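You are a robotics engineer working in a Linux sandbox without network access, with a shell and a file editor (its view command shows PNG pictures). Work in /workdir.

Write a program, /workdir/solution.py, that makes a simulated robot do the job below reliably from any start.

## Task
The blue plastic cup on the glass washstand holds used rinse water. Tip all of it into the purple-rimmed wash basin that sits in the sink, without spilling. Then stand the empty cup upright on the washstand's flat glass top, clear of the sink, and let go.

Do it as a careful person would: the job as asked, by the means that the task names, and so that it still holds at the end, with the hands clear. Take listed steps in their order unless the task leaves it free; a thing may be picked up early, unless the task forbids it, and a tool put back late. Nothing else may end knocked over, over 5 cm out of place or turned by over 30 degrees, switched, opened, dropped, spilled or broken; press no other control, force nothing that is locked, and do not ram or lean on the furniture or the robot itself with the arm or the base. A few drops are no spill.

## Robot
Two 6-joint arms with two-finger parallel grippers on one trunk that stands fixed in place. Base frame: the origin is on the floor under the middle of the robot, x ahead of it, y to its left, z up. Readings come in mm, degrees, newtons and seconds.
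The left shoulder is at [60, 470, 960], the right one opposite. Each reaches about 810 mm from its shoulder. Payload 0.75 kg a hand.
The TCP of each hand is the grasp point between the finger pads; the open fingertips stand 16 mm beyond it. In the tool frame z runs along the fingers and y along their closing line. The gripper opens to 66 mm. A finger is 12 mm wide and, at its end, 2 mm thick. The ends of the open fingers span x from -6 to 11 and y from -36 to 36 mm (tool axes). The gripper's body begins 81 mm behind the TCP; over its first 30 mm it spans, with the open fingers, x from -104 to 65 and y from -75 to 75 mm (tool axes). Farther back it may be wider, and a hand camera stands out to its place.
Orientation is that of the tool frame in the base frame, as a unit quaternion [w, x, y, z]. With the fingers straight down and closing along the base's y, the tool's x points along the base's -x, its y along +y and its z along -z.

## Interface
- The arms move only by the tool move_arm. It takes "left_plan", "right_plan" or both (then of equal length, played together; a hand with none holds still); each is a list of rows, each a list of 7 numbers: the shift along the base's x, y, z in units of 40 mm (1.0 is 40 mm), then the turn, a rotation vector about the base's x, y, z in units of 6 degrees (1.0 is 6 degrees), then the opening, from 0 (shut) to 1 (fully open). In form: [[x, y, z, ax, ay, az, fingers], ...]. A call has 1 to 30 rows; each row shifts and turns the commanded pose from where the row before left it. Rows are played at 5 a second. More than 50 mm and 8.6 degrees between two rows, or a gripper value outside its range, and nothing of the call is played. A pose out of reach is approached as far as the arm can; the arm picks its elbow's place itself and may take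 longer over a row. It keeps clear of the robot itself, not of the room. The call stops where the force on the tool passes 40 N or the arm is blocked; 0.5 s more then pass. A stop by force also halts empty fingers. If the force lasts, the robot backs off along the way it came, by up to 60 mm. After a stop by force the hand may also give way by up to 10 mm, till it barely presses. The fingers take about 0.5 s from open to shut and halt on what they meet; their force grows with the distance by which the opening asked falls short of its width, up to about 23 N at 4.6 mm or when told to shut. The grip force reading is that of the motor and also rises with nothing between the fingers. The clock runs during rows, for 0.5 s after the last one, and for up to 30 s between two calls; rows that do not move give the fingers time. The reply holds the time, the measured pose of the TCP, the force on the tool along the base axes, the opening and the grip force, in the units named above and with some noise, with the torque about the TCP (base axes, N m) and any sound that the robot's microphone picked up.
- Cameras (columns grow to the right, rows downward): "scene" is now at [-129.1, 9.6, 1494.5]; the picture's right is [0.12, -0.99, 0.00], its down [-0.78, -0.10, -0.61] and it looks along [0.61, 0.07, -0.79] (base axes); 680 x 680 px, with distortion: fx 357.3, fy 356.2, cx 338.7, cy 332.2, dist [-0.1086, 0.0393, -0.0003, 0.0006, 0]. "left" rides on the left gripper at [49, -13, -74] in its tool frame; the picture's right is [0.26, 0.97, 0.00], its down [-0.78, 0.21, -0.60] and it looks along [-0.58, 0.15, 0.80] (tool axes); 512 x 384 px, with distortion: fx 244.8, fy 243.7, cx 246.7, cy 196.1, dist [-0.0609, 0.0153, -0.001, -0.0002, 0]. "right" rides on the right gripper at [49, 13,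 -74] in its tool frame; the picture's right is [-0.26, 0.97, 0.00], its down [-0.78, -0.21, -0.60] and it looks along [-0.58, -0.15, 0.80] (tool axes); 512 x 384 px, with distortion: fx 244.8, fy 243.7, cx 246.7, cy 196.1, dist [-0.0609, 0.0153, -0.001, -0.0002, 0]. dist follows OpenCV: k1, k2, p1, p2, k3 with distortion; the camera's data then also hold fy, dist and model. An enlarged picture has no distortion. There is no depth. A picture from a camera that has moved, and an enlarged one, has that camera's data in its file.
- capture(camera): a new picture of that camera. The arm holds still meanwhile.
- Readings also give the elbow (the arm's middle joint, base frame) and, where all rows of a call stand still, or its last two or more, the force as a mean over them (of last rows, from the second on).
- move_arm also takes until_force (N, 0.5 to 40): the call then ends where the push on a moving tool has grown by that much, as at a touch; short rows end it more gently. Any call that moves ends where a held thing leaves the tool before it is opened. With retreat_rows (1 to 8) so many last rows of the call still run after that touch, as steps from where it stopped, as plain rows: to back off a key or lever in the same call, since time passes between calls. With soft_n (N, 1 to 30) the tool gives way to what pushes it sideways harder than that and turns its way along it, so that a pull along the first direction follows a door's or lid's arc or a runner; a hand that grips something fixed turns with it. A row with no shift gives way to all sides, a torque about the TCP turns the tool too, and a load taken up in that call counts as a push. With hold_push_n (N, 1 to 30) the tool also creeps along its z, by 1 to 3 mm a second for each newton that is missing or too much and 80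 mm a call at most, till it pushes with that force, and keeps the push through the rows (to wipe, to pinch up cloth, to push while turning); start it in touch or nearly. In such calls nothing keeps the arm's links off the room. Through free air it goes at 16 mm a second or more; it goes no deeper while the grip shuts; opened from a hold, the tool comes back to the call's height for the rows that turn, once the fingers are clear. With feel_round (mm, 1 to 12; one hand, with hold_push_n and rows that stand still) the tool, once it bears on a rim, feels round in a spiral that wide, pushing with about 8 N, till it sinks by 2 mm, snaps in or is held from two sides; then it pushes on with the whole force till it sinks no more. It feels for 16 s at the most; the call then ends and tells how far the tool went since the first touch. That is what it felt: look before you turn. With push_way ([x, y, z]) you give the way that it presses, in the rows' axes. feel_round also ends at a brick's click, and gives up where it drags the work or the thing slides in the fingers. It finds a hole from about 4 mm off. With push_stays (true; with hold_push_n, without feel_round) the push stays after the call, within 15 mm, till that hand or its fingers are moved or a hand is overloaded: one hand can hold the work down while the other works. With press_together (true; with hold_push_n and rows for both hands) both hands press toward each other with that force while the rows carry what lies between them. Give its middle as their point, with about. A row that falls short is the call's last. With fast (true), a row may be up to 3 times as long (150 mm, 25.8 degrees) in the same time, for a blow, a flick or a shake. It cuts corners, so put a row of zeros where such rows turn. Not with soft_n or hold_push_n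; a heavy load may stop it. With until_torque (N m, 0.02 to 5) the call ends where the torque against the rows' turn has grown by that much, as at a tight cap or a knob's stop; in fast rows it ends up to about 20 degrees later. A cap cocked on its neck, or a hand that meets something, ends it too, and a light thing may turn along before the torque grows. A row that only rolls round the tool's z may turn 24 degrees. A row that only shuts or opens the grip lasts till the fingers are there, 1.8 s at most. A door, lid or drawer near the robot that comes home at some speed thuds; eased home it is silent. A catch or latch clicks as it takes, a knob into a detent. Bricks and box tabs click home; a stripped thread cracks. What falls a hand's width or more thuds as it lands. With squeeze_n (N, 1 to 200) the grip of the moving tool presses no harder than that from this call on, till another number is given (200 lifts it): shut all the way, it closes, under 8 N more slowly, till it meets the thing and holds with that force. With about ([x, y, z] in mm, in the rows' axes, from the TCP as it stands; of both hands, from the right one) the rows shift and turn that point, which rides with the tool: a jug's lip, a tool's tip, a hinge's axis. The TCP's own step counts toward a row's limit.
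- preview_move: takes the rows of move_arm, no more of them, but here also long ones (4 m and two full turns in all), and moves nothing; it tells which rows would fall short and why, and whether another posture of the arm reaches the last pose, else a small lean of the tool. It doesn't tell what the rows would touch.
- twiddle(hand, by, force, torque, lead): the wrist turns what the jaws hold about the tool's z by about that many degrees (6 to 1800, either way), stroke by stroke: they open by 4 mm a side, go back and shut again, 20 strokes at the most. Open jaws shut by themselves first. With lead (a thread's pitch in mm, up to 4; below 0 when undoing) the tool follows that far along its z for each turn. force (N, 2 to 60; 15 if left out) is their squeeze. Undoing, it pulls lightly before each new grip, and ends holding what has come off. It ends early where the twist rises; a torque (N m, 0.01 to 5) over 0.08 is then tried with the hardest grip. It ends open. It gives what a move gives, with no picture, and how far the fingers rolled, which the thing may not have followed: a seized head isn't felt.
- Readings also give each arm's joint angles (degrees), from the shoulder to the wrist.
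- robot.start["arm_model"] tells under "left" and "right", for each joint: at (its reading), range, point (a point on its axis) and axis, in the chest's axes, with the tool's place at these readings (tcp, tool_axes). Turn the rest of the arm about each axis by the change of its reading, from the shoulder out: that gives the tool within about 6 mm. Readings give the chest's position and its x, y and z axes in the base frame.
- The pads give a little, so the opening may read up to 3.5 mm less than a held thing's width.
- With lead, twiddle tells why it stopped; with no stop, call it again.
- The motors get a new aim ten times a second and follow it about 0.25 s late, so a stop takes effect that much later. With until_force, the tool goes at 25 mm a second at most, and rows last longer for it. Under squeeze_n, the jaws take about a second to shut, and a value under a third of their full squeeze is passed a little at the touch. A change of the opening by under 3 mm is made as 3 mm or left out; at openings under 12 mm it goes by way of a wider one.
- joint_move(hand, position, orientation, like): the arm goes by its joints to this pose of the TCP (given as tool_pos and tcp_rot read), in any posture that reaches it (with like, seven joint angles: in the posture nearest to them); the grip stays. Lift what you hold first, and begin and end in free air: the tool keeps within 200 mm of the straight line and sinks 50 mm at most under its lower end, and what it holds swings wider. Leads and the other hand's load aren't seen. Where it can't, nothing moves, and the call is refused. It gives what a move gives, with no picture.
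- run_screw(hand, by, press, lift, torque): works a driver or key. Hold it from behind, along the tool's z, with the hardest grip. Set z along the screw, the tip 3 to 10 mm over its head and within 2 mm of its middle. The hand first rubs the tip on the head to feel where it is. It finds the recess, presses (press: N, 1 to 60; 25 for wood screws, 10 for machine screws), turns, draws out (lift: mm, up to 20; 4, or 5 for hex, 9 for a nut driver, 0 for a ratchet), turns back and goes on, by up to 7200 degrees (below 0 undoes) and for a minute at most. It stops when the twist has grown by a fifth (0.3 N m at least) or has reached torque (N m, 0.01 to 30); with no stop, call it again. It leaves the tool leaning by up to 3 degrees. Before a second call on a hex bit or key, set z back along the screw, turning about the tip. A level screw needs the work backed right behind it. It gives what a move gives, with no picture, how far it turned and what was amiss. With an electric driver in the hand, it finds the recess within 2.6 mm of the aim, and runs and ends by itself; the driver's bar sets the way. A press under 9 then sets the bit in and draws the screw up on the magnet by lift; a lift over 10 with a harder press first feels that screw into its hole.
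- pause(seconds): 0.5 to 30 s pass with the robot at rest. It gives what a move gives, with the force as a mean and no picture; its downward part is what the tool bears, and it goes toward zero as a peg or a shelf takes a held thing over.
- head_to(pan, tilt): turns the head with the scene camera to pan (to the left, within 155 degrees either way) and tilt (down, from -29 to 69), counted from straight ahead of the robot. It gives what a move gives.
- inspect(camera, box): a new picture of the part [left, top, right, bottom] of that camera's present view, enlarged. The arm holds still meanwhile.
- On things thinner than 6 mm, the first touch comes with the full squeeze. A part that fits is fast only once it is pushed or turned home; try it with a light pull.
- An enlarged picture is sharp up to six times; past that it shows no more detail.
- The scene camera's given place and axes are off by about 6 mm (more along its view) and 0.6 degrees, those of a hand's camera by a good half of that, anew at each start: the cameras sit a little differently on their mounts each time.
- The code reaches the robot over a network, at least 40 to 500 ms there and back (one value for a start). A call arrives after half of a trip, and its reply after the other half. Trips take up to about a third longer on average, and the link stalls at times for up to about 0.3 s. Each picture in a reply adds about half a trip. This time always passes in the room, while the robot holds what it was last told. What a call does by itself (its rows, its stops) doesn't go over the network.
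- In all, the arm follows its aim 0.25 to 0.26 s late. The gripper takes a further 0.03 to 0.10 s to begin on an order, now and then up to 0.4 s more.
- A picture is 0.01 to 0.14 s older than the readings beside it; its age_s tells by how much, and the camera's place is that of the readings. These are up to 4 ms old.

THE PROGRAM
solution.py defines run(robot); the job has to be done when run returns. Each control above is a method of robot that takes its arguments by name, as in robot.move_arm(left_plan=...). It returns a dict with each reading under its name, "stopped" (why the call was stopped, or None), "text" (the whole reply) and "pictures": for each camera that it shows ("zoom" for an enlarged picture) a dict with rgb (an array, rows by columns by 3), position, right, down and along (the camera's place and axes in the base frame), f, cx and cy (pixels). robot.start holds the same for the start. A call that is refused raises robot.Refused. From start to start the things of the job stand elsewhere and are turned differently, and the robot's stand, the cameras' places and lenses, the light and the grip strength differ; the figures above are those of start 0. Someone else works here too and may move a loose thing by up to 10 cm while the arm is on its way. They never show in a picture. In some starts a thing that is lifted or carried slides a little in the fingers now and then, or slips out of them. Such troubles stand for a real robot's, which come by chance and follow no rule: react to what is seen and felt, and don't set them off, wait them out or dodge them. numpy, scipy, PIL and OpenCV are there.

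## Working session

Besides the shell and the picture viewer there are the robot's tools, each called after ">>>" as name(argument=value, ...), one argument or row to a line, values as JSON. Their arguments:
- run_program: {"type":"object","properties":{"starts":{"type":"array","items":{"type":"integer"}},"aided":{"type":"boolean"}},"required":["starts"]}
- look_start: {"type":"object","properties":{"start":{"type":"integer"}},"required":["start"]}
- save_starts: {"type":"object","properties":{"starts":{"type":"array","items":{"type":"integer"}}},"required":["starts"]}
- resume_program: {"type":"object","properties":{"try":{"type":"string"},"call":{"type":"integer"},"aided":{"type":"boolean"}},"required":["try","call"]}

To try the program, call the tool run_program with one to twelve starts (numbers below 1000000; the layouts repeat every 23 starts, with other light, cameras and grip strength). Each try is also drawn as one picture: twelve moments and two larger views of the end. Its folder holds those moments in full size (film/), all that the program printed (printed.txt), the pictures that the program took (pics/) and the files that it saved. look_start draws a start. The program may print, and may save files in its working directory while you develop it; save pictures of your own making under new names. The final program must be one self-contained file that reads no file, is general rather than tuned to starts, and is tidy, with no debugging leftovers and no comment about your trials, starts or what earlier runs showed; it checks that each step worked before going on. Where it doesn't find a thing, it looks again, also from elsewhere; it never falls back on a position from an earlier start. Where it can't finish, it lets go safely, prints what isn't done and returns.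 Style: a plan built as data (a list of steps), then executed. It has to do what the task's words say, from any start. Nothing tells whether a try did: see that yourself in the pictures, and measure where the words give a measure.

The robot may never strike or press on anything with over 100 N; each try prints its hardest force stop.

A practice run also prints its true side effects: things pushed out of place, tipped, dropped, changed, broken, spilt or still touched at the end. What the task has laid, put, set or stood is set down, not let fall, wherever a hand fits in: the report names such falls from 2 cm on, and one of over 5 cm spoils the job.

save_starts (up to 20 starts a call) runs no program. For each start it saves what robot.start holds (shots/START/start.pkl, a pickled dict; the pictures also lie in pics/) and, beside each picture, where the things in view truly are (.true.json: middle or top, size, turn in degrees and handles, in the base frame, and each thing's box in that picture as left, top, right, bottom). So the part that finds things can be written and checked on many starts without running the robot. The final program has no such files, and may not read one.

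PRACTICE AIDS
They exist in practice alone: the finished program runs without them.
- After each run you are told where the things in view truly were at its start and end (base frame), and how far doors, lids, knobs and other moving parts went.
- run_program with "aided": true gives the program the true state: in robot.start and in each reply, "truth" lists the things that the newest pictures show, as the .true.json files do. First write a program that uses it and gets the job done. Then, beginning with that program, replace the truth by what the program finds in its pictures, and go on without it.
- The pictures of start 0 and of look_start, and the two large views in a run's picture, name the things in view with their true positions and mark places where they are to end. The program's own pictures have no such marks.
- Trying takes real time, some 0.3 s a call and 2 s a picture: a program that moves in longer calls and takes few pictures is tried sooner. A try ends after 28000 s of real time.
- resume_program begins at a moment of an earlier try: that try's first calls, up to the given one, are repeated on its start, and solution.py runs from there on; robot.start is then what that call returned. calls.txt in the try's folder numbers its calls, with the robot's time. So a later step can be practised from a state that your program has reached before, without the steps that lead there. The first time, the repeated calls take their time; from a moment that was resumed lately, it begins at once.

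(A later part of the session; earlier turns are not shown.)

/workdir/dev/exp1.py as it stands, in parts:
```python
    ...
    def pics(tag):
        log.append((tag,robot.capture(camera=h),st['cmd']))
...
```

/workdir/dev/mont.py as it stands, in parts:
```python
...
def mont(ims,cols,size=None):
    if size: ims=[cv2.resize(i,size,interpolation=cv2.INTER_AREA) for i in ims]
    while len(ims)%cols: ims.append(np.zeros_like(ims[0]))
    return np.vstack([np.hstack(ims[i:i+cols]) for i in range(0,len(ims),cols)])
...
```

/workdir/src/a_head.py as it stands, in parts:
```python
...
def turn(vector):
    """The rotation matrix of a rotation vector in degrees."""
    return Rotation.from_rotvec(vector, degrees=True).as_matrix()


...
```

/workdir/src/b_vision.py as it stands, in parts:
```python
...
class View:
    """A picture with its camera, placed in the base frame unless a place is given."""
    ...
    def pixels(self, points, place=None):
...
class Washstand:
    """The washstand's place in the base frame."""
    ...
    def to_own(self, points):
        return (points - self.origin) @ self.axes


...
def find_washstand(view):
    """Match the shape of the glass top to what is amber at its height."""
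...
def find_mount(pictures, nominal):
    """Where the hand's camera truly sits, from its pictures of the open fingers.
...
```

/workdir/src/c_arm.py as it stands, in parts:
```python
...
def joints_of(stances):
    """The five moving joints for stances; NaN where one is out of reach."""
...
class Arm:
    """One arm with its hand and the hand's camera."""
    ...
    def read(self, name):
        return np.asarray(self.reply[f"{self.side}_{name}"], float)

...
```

View /workdir/out/b.png

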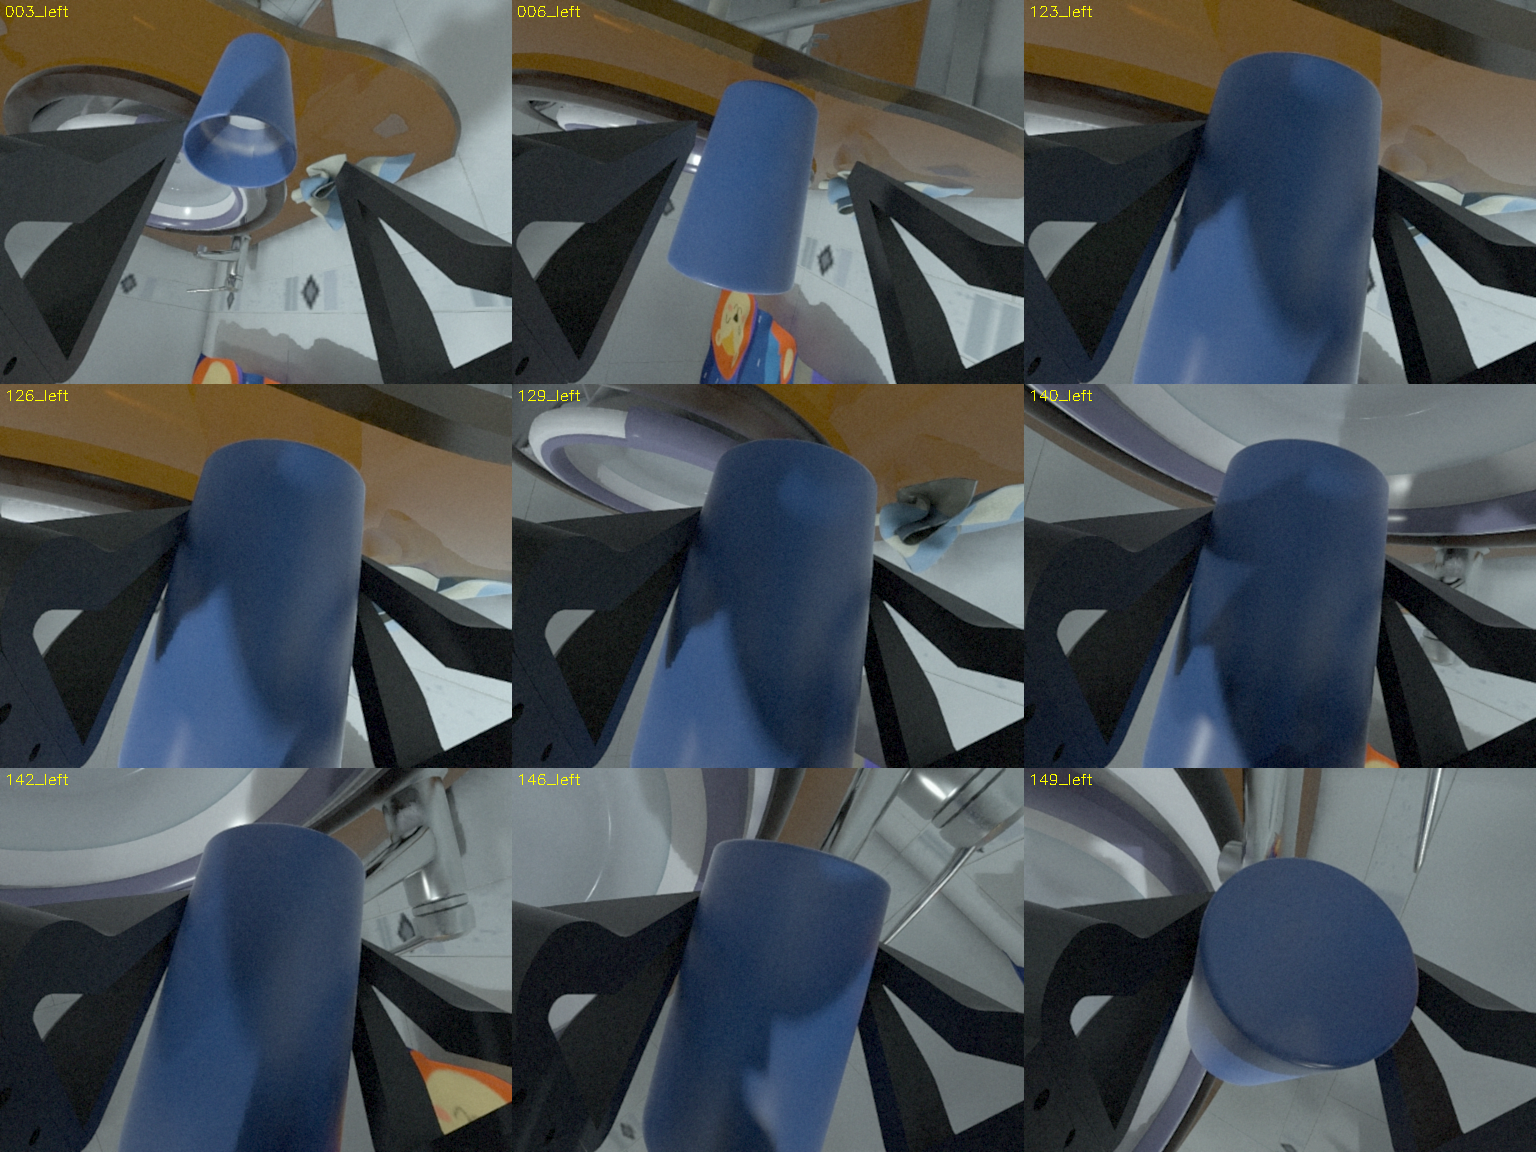

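View /workdir/out/a.png

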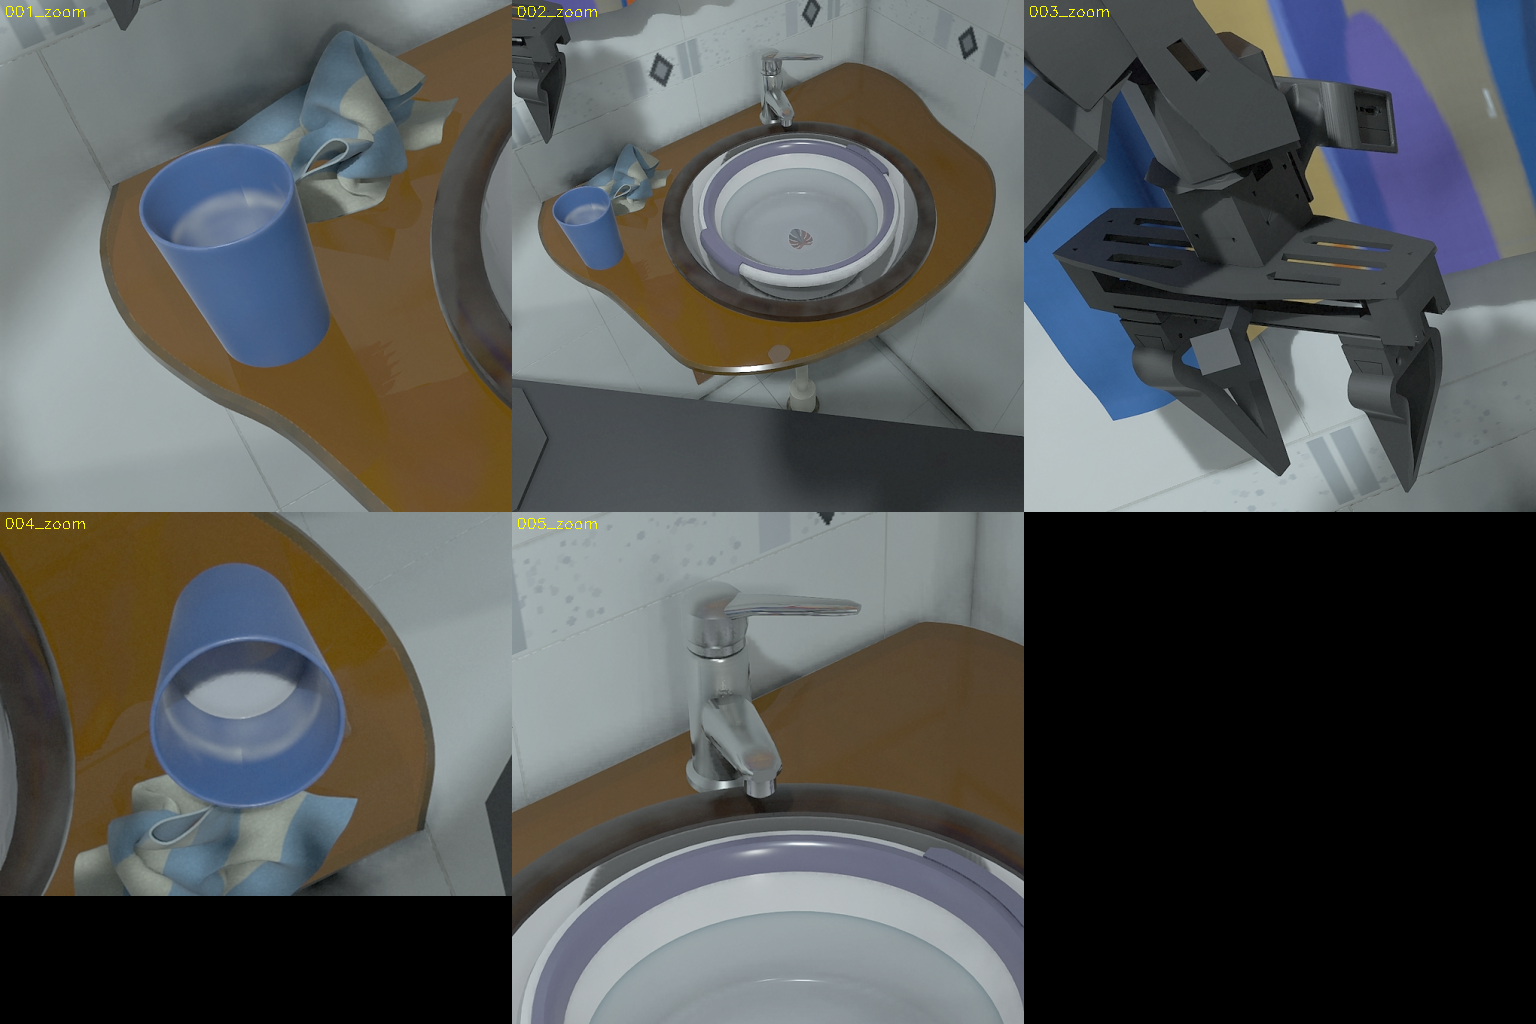

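```bash
cd /workdir; cat > dev/cmds.py <<'EOF'
import pickle,sys
src=''.join(open('/workdir/src/'+f).read() for f in ('a_head.py','b_vision.py','c_arm.py'))
def note(**k): pass
exec(src)
np.set_printoptions(precision=2,suppress=True,linewidth=220)
def load(run):
    start,log=pickle.load(open(f'/workdir/runs/{run}/log.pkl','rb'))
    class R: pass
    R.start=start
    side='left' if any('left_plan' in k for n,k,r in log) else 'right'
    a=Arm(R,side); p,A=a.pose; out=[]
    def st(p,A):
        a.reply={side+'_tool_pos':p,side+'_tcp_rot':np.roll(Rotation.from_matrix(A).as_quat(),1)}; return a.stance
    for i,(n,k,r) in enumerate(log):
        if side+'_plan' in k:
            for row in k[side+'_plan']:
                p=p+40*np.array(row[:3]); A=turn(6*np.array(row[3:6]))@A
            c=st(p,A); a.reply=r; m=a.stance
            out.append((i+1,c,m,r))
            if r['stopped']: p,A=a.pose
    return side,out
if __name__=='__main__':
    side,out=load(sys.argv[1])
    for i,c,m,r in out[int(sys.argv[2]):int(sys.argv[3])]:
        print(i,'m',m,'c-m',(c-m)*(np.radians(m[1]),1,1,1,1),'jm',joints_of(m),'lag',joints_of(c)-joints_of(m),'j5',r[side+'_joint angles'][4])
EOF
python3 dev/cmds.py 007_start1 0 32;python3 dev/cmds.py 007_start1 86 200
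```

```text
2 m [ -30.63  249.05 1029.8    64.99    0.07] c-m [-0.08  0.34  0.32 -0.49  0.23] jm [-30.63 -37.32 131.91  60.4    0.07] lag [-0.02 -0.25  0.22 -0.45  0.23] j5 0.6
4 m [-31.4  245.32 931.3   37.93  -0.03] c-m [-0.01  1.25 -5.3   0.78 -0.17] jm [-31.4  -43.4  166.75   4.58  -0.03] lag [-0.    1.9   0.05 -1.18 -0.17] j5 8.9
6 m [-31.76 252.64 925.3   37.66   0.61] c-m [ -0.22  23.88 -12.76   0.01   1.83] jm [-31.76 -39.15 166.75   0.06   0.61] lag [-0.05 11.4  -2.19 -9.21  1.83] j5 7.2
7 m [-31.41 269.38 908.9   38.3    2.34] c-m [ -0.69  23.31 -13.34  -0.51   1.66] jm [-31.41 -28.84 165.7   -8.56   2.34] lag [-0.15 10.59 -2.48 -8.62  1.66] j5 1.3
8 m [-32.13 270.77 913.    37.94   1.55] c-m [-0.64 23.16 -9.01 -1.16  1.68] jm [-32.13 -29.63 165.27  -7.7    1.55] lag [-0.14  9.37 -2.34 -8.19  1.68] j5 -1.8
9 m [-31.28 269.6  912.9   37.72   2.64] c-m [  1.1   19.5  -14.62  -0.42   1.81] jm [-31.28 -29.9  165.61  -7.98   2.64] lag [ 0.23 10.12 -1.67 -8.87  1.81] j5 0.9
10 m [-32.52 270.64 912.    37.98   1.96] c-m [  0.2   23.4  -13.39  -0.4    1.43] jm [-32.52 -29.37 165.38  -8.04   1.96] lag [ 0.04 10.53 -2.5  -8.42  1.43] j5 2.1
11 m [-30.94 270.37 914.9   37.72   2.85] c-m [  0.32  21.15 -12.63  -0.86   1.35] jm [-30.94 -30.29 165.27  -7.26   2.85] lag [ 0.07  9.96 -1.82 -9.01  1.35] j5 -3.1
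12 m [-32.6  270.99 912.8   37.52   1.32] c-m [ -0.22  18.16 -19.15   0.42   1.61] jm [-32.6  -29.41 165.53  -8.59   1.32] lag [-0.05 10.92 -1.61 -8.89  1.61] j5 2.9
14 m [-31.22 269.53 912.9   38.13   2.86] c-m [ 1.15 24.35 -9.   -1.3   1.38] jm [-31.22 -30.01 165.37  -7.23   2.86] lag [ 0.25  9.74 -2.44 -8.61  1.38] j5 -1.7
15 m [-32.4  271.93 915.8   37.11   1.17] c-m [ -0.39  20.32 -15.62  -0.14   1.64] jm [-32.4  -29.96 165.32  -8.25   1.17] lag [-0.08 10.44 -1.88 -8.7   1.64] j5 2.0
16 m [-31.11 269.8  912.9   37.94   2.82] c-m [  0.47  18.59 -16.6    0.35   1.45] jm [-31.11 -29.89 165.44  -7.62   2.82] lag [ 0.1  10.19 -1.81 -8.04  1.45] j5 -2.8
17 m [-32.64 269.21 912.3   38.23   1.07] c-m [  0.06  23.27 -10.17  -1.24   1.81] jm [-32.64 -29.94 165.41  -7.24   1.07] lag [ 0.01  9.83 -2.2  -8.87  1.81] j5 -0.5
18 m [-30.83 271.45 915.5   37.24   2.98] c-m [ -0.42  21.89 -12.72  -0.69   1.46] jm [-30.83 -30.04 165.34  -8.06   2.98] lag [-0.09 10.11 -2.07 -8.73  1.46] j5 -2.0
19 m [-32.89 269.97 913.5   38.01   1.35] c-m [  0.35  18.93 -17.73   0.39   1.54] jm [-32.89 -30.03 165.3   -7.26   1.35] lag [ 0.07 10.59 -1.78 -8.43  1.54] j5 2.8
20 m [-30.94 271.53 915.5   37.17   2.71] c-m [  0.41  18.38 -17.96   0.35   1.46] jm [-30.94 -30.   165.37  -8.19   2.71] lag [ 0.09 10.57 -1.64 -8.58  1.46] j5 -2.6
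22 m [-32.65 268.19 910.1   38.5    1.64] c-m [  0.38  17.29 -19.31   0.78   1.44] jm [-32.65 -29.62 165.64  -7.52   1.64] lag [ 0.08 10.68 -1.65 -8.26  1.44] j5 2.8
23 m [-30.82 270.73 915.1   37.21   2.66] c-m [ 0.19 24.64 -8.49 -1.39  1.59] jm [-30.82 -30.13 165.52  -8.18   2.66] lag [ 0.04  9.77 -2.48 -8.68  1.59] j5 -2.8
24 m [-32.69 268.88 911.1   38.36   1.66] c-m [  0.31  20.76 -16.71   0.25   1.55] jm [-32.69 -29.69 165.52  -7.47   1.66] lag [ 0.07 10.8  -2.14 -8.41  1.55] j5 4.0
25 m [-30.84 271.36 915.    37.27   2.7 ] c-m [  0.21  22.12 -10.49  -1.17   1.66] jm [-30.84 -29.92 165.39  -8.2    2.7 ] lag [ 0.05  9.66 -2.02 -8.81  1.66] j5 1.5
26 m [-32.64 269.21 912.7   37.98   1.71] c-m [  0.12  18.14 -18.42   0.52   1.57] jm [-32.64 -30.01 165.53  -7.54   1.71] lag [ 0.03 10.66 -1.67 -8.47  1.57] j5 2.9
27 m [-31.12 270.08 912.7   37.61   2.57] c-m [  1.37  21.83 -15.44  -0.12   1.81] jm [-31.12 -29.67 165.63  -8.35   2.57] lag [ 0.29 10.81 -2.21 -8.73  1.81] j5 -4.9
28 m [-32.32 270.05 913.4   37.75   1.73] c-m [-0.21 23.6  -9.72 -0.94  1.69] jm [-32.32 -29.93 165.47  -7.78   1.73] lag [-0.04  9.68 -2.48 -8.14  1.69] j5 0.2
30 m [-30.93 281.76 907.    37.65   2.77] c-m [ -0.09  24.15 -13.98  -0.24   1.58] jm [-30.93 -24.58 164.25 -12.02   2.77] lag [-0.02 10.17 -3.01 -7.4   1.58] j5 0.8
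31 m [-32.46 281.71 908.4   38.33   1.43] c-m [-1.28 24.82 -8.39 -1.16  1.61] jm [-32.46 -25.21 163.69 -10.14   1.43] lag [-0.26  8.89 -2.92 -7.13  1.61] j5 1.2
32 m [-31.28 283.15 910.6   37.69   2.77] c-m [  0.57  20.49 -13.07  -0.67   1.5 ] jm [-31.28 -25.33 163.64 -10.61   2.77] lag [ 0.12  9.2  -2.08 -7.79  1.5 ] j5 -0.5
33 m [-32.46 281.94 908.6   38.25   1.39] c-m [ -0.64  18.18 -16.74   0.06   1.57] jm [-32.46 -25.19 163.69 -10.25   1.39] lag [-0.13  9.56 -1.83 -7.67  1.57] j5 2.8
34 m [-30.94 282.39 911.5   37.78   2.62] c-m [ -0.43  20.51 -13.72  -0.96   1.61] jm [-30.94 -25.83 163.62 -10.01   2.62] lag [-0.09  9.54 -1.83 -8.67  1.61] j5 1.5
35 m [-32.81 281.99 909.5   37.49   1.46] c-m [  0.12  18.11 -20.2    0.65   1.61] jm [-32.81 -25.25 164.07 -11.32   1.46] lag [ 0.02 10.51 -1.93 -7.93  1.61] j5 0.3
36 m [-30.96 282.22 908.9   38.24   2.95] c-m [  0.43  23.45 -12.65  -0.64   1.32] jm [-30.96 -25.21 163.62 -10.17   2.95] lag [ 0.09  9.66 -2.67 -7.63  1.32] j5 -2.2
38 m [-32.68 283.36 908.9   37.     1.33] c-m [  0.04  18.02 -19.37   0.5    1.63] jm [-32.68 -24.56 164.2  -12.64   1.33] lag [ 0.01 10.29 -1.95 -7.84  1.63] j5 2.0
39 m [-30.97 283.88 909.4   37.09   3.13] c-m [  0.12  23.39 -10.59  -0.7    1.35] jm [-30.97 -24.6  164.01 -12.32   3.13] lag [ 0.02  9.11 -2.83 -6.97  1.35] j5 -3.8
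103 m [-31.57 310.43 910.8   38.03   2.93] c-m [ -0.01  19.35 -17.16   0.08   1.55] jm [-31.57 -18.8  158.68 -11.85   2.93] lag [-0.    8.54 -2.33 -6.13  1.55] j5 0.8
105 m [-31.96 317.54 978.7   38.77   2.16] c-m [-0.35 22.24 -4.33 -1.95  1.85] jm [-31.96 -30.48 149.4    9.85   2.16] lag [-0.06  5.67 -1.61 -6.01  1.85] j5 -2.2
108 m [-40.53 559.32 931.3   38.25  -0.28] c-m [ 1.26 22.54 -9.11 -1.    1.82] jm [-40.53  19.11 105.17   3.96  -0.28] lag [ 0.13  4.41 -4.6  -0.81  1.82] j5 -9.0
109 m [-39.13 563.76 951.7   39.31   0.65] c-m [ 2.68 22.55 15.07 -3.51  1.78] jm [-39.13  17.87 101.91   9.53   0.65] lag [ 0.27  2.   -4.34 -1.17  1.78] j5 0.9
110 m [-40.56 564.27 965.3   37.28  -0.55] c-m [ 0.39 18.81  8.13 -2.59  1.73] jm [-40.56  16.5  102.28   8.5   -0.55] lag [ 0.04  2.16 -3.54 -1.2   1.73] j5 -1.7
111 m [-39.3  563.17 963.7   37.85   0.47] c-m [ 3.44 21.26 -1.4  -1.31  1.86] jm [-39.3   16.52 102.26   9.07   0.47] lag [ 0.35  3.5  -4.4  -0.41  1.86] j5 -1.5
112 m [-40.56 562.21 962.7   38.25  -0.54] c-m [ 1.21 22.3  -1.28 -1.66  1.8 ] jm [-40.56  16.5  102.27   9.48  -0.54] lag [ 0.12  3.62 -4.41 -0.87  1.8 ] j5 -0.8
113 m [-39.26 563.85 965.    37.62   0.36] c-m [ 3.83 23.16 -2.11 -1.86  2.04] jm [-39.26  16.49 102.15   8.97   0.36] lag [ 0.39  3.83 -4.44 -1.24  2.04] j5 0.3
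114 m [-40.48 563.34 963.8   38.15  -0.22] c-m [ 0.76 20.1  -7.91 -0.95  1.67] jm [-40.48  16.57 101.97   9.61  -0.22] lag [ 0.08  3.92 -3.89 -0.99  1.67] j5 -3.0
116 m [-34.14 576.57 976.7   33.13  35.59] c-m [ 2.74 24.21 -6.81 -1.5   1.68] jm [-34.14  17.19 101.31   4.63  35.59] lag [ 0.27  4.53 -4.78 -1.25  1.68] j5 1.6
119 m [-32.   600.17 972.1   30.1   69.77] c-m [ 7.3  23.79 -7.67 -2.    1.91] jm [-32.    21.38  97.6    1.12  69.77] lag [ 0.7   4.62 -4.7  -1.92  1.91] j5 11.9
122 m [-32.11 627.38 981.2   27.15 103.06] c-m [ 6.99 20.58  8.66 -4.25  3.85] jm [-32.11  25.1   91.44   0.61 103.06] lag [ 0.64  2.86 -3.84 -3.27  3.85] j5 0.3
125 m [-32.31 630.07 982.7   27.76 114.47] c-m [-25.88  38.42  33.54 -10.82  39.38] jm [-32.31  25.44  90.14   2.18 114.47] lag [-2.35  4.36 -7.15 -8.04 39.38] j5 -5.3
```

```bash
cd /workdir; python3 - <<'EOF'
import pickle,numpy as np
np.set_printoptions(precision=3,suppress=True,linewidth=220)
start,log=pickle.load(open('runs/007_start1/log.pkl','rb'))
for i in (3,5,6):
    n,k,r=log[i]; print(i+1,np.array(k['left_plan'])*[40,40,40,6,6,6,1]); print(r['text'][:700]); print([x for x in r if x not in log[1][2]])
keys=set()
for n,k,r in log: keys|=set(r)
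print(keys)
print(log[-1][2]['text'])
EOF
sed -n 1,12p runs/007_start1/calls.txt | cut -c1-300
```

```text
4 [[ -0.09   -0.052  -2.775  -0.548  -0.553   0.37    1.   ]
 [ -0.254  -0.137  -7.528  -1.049  -1.763  -0.052   1.   ]
 [ -0.372  -0.201 -11.096  -1.55   -2.595  -0.077   1.   ]
 [ -0.462  -0.238 -13.469  -1.887  -3.148  -0.094   1.   ]
 [ -0.52   -0.247 -14.649  -2.061  -3.422  -0.103   1.   ]
 [ -0.509  -0.252 -14.656  -2.068  -3.418  -0.103   1.   ]
 [ -0.669  -0.109 -18.642  -1.285  -2.11   -0.095   1.   ]
 [ -0.622  -0.045 -11.054  -1.574  -2.581  -0.079   1.   ]
 [ -0.418  -0.032  -7.5    -1.07   -1.75   -0.053   1.   ]
 [ -0.171  -0.001  -2.749  -0.395  -0.644  -0.02    1.   ]
 [  0.      0.      0.      0.      0.      0.      1.   ]]
time: 7.2
left_tool_pos: [269.4, 342.2, 931.3]
left_tcp_rot: [0.422, 0.244, 0.865, -0.121]
left_force: [-3.1, 3.0, 11.4]
left_ft_torque: [0.25, 0.33, -0.05]
left_opening: 66.0
left_finger_force: 0.1
left_joint angles: [30.8, -43.4, 0.0, 166.7, 8.9, 4.7, -9.2]
left_elbow: [-80.0, 553.1, 1219.1]
right_tool_pos: [300.3, -470.2, 1158.8]
right_tcp_rot: [-0.003, 0.0, 1.0, -0.001]
right_force: [-0.5, 1.0, -1.2]
right_ft_torque: [-0.08, -0.19, -0.02]
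right_opening: 66.0
right_finger_force: 0.0
right_joint angles: [0.0, -19.3, 0.0, 90.7, -0.1, 109.0, -0.2]
right_elbow: [17.1, -470.0, 1263.0]
left joints allow a turn about the tool's z of: [150.0, -160.0]
chest position: [0.0, -0.1, 959.8]
chest axes:
[]
6 [[ 4.849 -3.052  5.482 -0.119 -0.989 -0.344  1.   ]
 [ 2.347 -1.68  -2.239  0.16  -0.117 -0.2    1.   ]
 [ 3.309 -2.38  -3.168  0.226 -0.165 -0.283  1.   ]
 [ 3.78  -2.733 -3.635  0.259 -0.19  -0.324  1.   ]
 [ 3.766 -2.739 -3.634  0.258 -0.19  -0.324  1.   ]
 [ 3.273 -2.394 -3.172  0.225 -0.166 -0.283  1.   ]
 [ 2.308 -1.696 -2.243  0.159 -0.118 -0.2    1.   ]
 [ 0.874 -0.644 -0.852  0.06  -0.045 -0.076  1.   ]
 [ 0.     0.     0.     0.     0.     0.     1.   ]]
time: 9.1
left_tool_pos: [274.8, 337.0, 925.3]
left_tcp_rot: [0.425, 0.25, 0.862, -0.118]
left_force: [-11.9, 8.8, 2.1]
left_ft_torque: [0.19, 0.31, -0.07]
left_opening: 66.0
left_finger_force: 0.1
left_joint angles: [31.7, -39.2, 0.0, 166.7, 7.2, 0.3, -7.9]
left_elbow: [-62.0, 544.9, 1230.0]
left hand out of reach, approached as far as the arm can: row 4 (row 4: the arm can't take that pose from this posture; short by 5.0 mm and 0.0 degrees)
right_tool_pos: [300.3, -470.2, 1158.8]
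right_tcp_rot: [-0.003, 0.0, 1.0, -0.001]
right_force: [-0.5, -0.4, -1.2]
right_ft_torque: [-0.01, -0.19, -0.06]
right_opening: 66.0
right_finger_force: 0.1
right_joint angles: [-0.1, -19.3, 0.0, 90.7, -0.1, 109.0
['left hand out of reach, approached as far as the arm can']
7 [[ 1.535  0.764 -0.941  0.062 -0.03   0.248  1.   ]
 [ 1.968 -1.246 -2.429  0.161 -0.076 -0.144  1.   ]
 [ 2.68  -1.699 -3.32   0.22  -0.104 -0.196  1.   ]
 [ 2.907 -1.844 -3.615  0.239 -0.114 -0.214  1.   ]
 [ 2.656 -1.686 -3.315  0.219 -0.104 -0.197  1.   ]
 [ 1.935 -1.23  -2.422  0.16  -0.076 -0.144  1.   ]
 [ 0.749 -0.476 -0.939  0.062 -0.03  -0.056  1.   ]
 [ 0.     0.     0.     0.     0.     0.     1.   ]]
time: 11.2
left_tool_pos: [289.9, 329.6, 908.9]
left_tcp_rot: [0.422, 0.261, 0.861, -0.109]
left_force: [-10.5, 7.4, 3.1]
left_ft_torque: [0.2, 0.34, -0.05]
left_opening: 66.0
left_finger_force: 0.0
left_joint angles: [31.6, -28.8, 0.0, 165.6, 1.3, -8.4, -3.6]
left_elbow: [-19.1, 517.8, 1252.0]
right_tool_pos: [300.3, -470.2, 1158.8]
right_tcp_rot: [-0.003, 0.0, 1.0, 0.0]
right_force: [-0.2, 0.6, -1.1]
right_ft_torque: [-0.05, -0.12, 0.0]
right_opening: 66.0
right_finger_force: 0.2
right_joint angles: [-0.1, -19.3, 0.0, 90.7, -0.1, 109.0, -0.2]
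right_elbow: [17.1, -470.0, 1263.0]
left joints allow a turn about the tool's z of: [180.0, -180.0]
chest position: [0.0, -0.1, 959.8]
chest axes: [[
[]
{'pictures', 'right_ft_torque', 'time', 'stopped in row 9 (left hand)', 'chest axes', 'stopped', 'taken', 'right_mean force', 'right_tool_pos', '4.73 times; it has an f, cx and cy of its own', 'right_force', 'left_joint angles', 'right_finger_force', 'left_mean force', 'right_tcp_rot', "left joints allow a turn about the tool's z of", '5.43 times; it has an f, cx and cy of its own', 'left_elbow', '4.72 times; it has an f, cx and cy of its own', 'truth', '4.71 times; it has an f, cx and cy of its own', 'left_finger_force', 'left_tcp_rot', 'left_tool_pos', 'left hand out of reach, approached as far as the arm can', 'chest position', 'stops so far', 'right_elbow', '5.42 times; it has an f, cx and cy of its own', 'left_opening', 'left_force', 'left_ft_torque', 'right_opening', 'text', 'head pan, tilt', 'right_joint angles'}
time: 181.8
left_tool_pos: [592.5, 133.2, 982.7]
left_tcp_rot: [0.389, 0.82, 0.245, 0.34]
left_force: [-4.3, 1.7, -2.2]
left_ft_torque: [-0.09, -0.34, -0.08]
left_opening: 56.8
left_finger_force: 28.2
left_joint angles: [32.4, 25.5, 0.0, 90.1, -5.3, 2.2, -109.2]
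left_elbow: [214.1, 372.0, 1205.0]
right_tool_pos: [300.2, -470.3, 1158.6]
right_tcp_rot: [-0.004, 0.0, 1.0, 0.0]
right_force: [-0.6, 0.2, -0.4]
right_ft_torque: [-0.01, 0.01, 0.04]
right_opening: 66.0
right_finger_force: 0.1
right_joint angles: [-0.1, -19.2, 0.0, 90.7, 0.0, 109.1, -0.2]
right_elbow: [17.9, -470.1, 1263.1]
left joints allow a turn about the tool's z of: [90.0, -310.0]
chest position: [0.0, -0.1, 959.8]
chest axes: [[1.0, 0.0, 0.0], [0.0, 1.0, 0.0], [0.0, 0.0, 1.0]]
head pan, tilt: [6.9, 48.3]
stops so far: 1, the hardest at 40 N
stopped in row 9 (left hand): the force on the tool passed its limit at 40 N (the readings are from after the stop); the commanded pose is now the measured one
1 0.5 s inspect
2 3.9 s move_arm
3 3.9 s capture
4 7.2 s move_arm
5 7.2 s capture
6 9.1 s move_arm
7 11.2 s move_arm
8 12.8 s move_arm
9 14.2 s move_arm
10 15.6 s move_arm
11 17.1 s move_arm
12 18.7 s move_arm
```

```bash
cd /workdir; cat > dev/tap.py <<'EOF'
import pickle,sys,json
exec(open('dev/cmds.py').read().split("def load")[0])
z=pickle.load(open('runs/004_start0/zooms.pkl','rb'))
p=z[4]; p=p['pictures']['zoom'] if 'pictures' in p else p
v=View(p); print(p['rgb'].shape)
t={o['name']:o for o in json.load(open('shots/0/pics/000_scene.true.json'))['things']}
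b=np.array(t['purple-rimmed wash basin']['centre']); print(b,{k:o['centre'] for k,o in t.items()})
s0=View(pickle.load(open('shots/0/start.pkl','rb'))['pictures']['scene']); st=find_washstand(s0)
k=p['rgb'].shape[1]/512
def ray(v,px):
    d=np.array([(px[0]-v.picture['cx'])/v.picture['f'],(px[1]-v.picture['cy'])/v.picture['f'],1]); return v.axes@d
for name,px in (('base',(205,262)),('tip top',(250,248)),('nozzle',(250,280)),('root',(212,195)),('lever end',(345,97)),('cap',(202,85))):
    d=ray(v,np.array(px)*k); print(name,[st.to_own(v.position+d*(h-v.position[2])/d[2]).round() .tolist() for h in (880,920,940,960,980,1010)])
start,log=pickle.load(open('runs/007_start1/log.pkl','rb'))
st1=Washstand(486+5,107-1,-45)
last=None;pics=[]
for n,kk,r in log:
    if 'left_tool_pos' in r: last=r
    if n=='capture': pics.append((last,r['pictures']['left']))
class R: pass
R.start=start; a=Arm(R,'left'); m=find_mount([start['pictures']['left'],pics[0][1],pics[1][1]],a.told_mount)
ims=[]
for i in (0,-4,-3,-2):
    a.reply=pics[i][0]; pp,A=a.pose; vv=View(pics[i][1],(pp+A@m[0],A@m[1]))
    im=(255*(vv.picture['rgb'][...,::-1]/255.)**.7).astype(np.uint8).copy(); im=cv2.resize(im,None,fx=1.5,fy=1.5)
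    for q,col in (((108,212,880),(0,0,255)),((108,212,1014),(0,0,255)),((58,122,950),(0,255,0)),((58,122,930),(0,255,255)),((150,120,1010),(255,0,255))):
        cv2.circle(im,tuple(np.round(vv.pixels(st1.origin+st1.axes@np.array(q,float))*1.5).astype(int)),3,col,-1)
    ims.append(im)
sys.path.insert(0,'dev'); from mont import mont
cv2.imwrite('out/a.png',mont(ims,2))
EOF
python3 dev/tap.py
```

```text
(680, 680, 3)
[486. 107. 846.] {'plastic cup': [364.0, 377.0, 930.0], 'purple-rimmed wash basin': [486.0, 107.0, 846.0], 'amber glass washstand': [512.0, 113.0, 490.0], 'wiping rag': [507.0, 383.0, 896.0], 'animal print curtain': [590.0, 324.0, 1465.0]}
base [[98.0, 212.0, 880.0], [67.0, 166.0, 920.0], [51.0, 143.0, 940.0], [35.0, 120.0, 960.0], [19.0, 97.0, 980.0], [-5.0, 63.0, 1010.0]]
tip top [[131.0, 206.0, 880.0], [97.0, 160.0, 920.0], [80.0, 138.0, 940.0], [63.0, 115.0, 960.0], [46.0, 92.0, 980.0], [21.0, 58.0, 1010.0]]
nozzle [[110.0, 179.0, 880.0], [77.0, 135.0, 920.0], [61.0, 113.0, 940.0], [45.0, 91.0, 960.0], [29.0, 69.0, 980.0], [4.0, 36.0, 1010.0]]
root [[147.0, 270.0, 880.0], [112.0, 220.0, 920.0], [95.0, 195.0, 940.0], [77.0, 170.0, 960.0], [60.0, 145.0, 980.0], [34.0, 108.0, 1010.0]]
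lever end [[297.0, 307.0, 880.0], [252.0, 255.0, 920.0], [230.0, 229.0, 940.0], [208.0, 203.0, 960.0], [185.0, 177.0, 980.0], [152.0, 138.0, 1010.0]]
cap [[225.0, 386.0, 880.0], [185.0, 329.0, 920.0], [165.0, 300.0, 940.0], [145.0, 272.0, 960.0], [125.0, 243.0, 980.0], [95.0, 200.0, 1010.0]]
```

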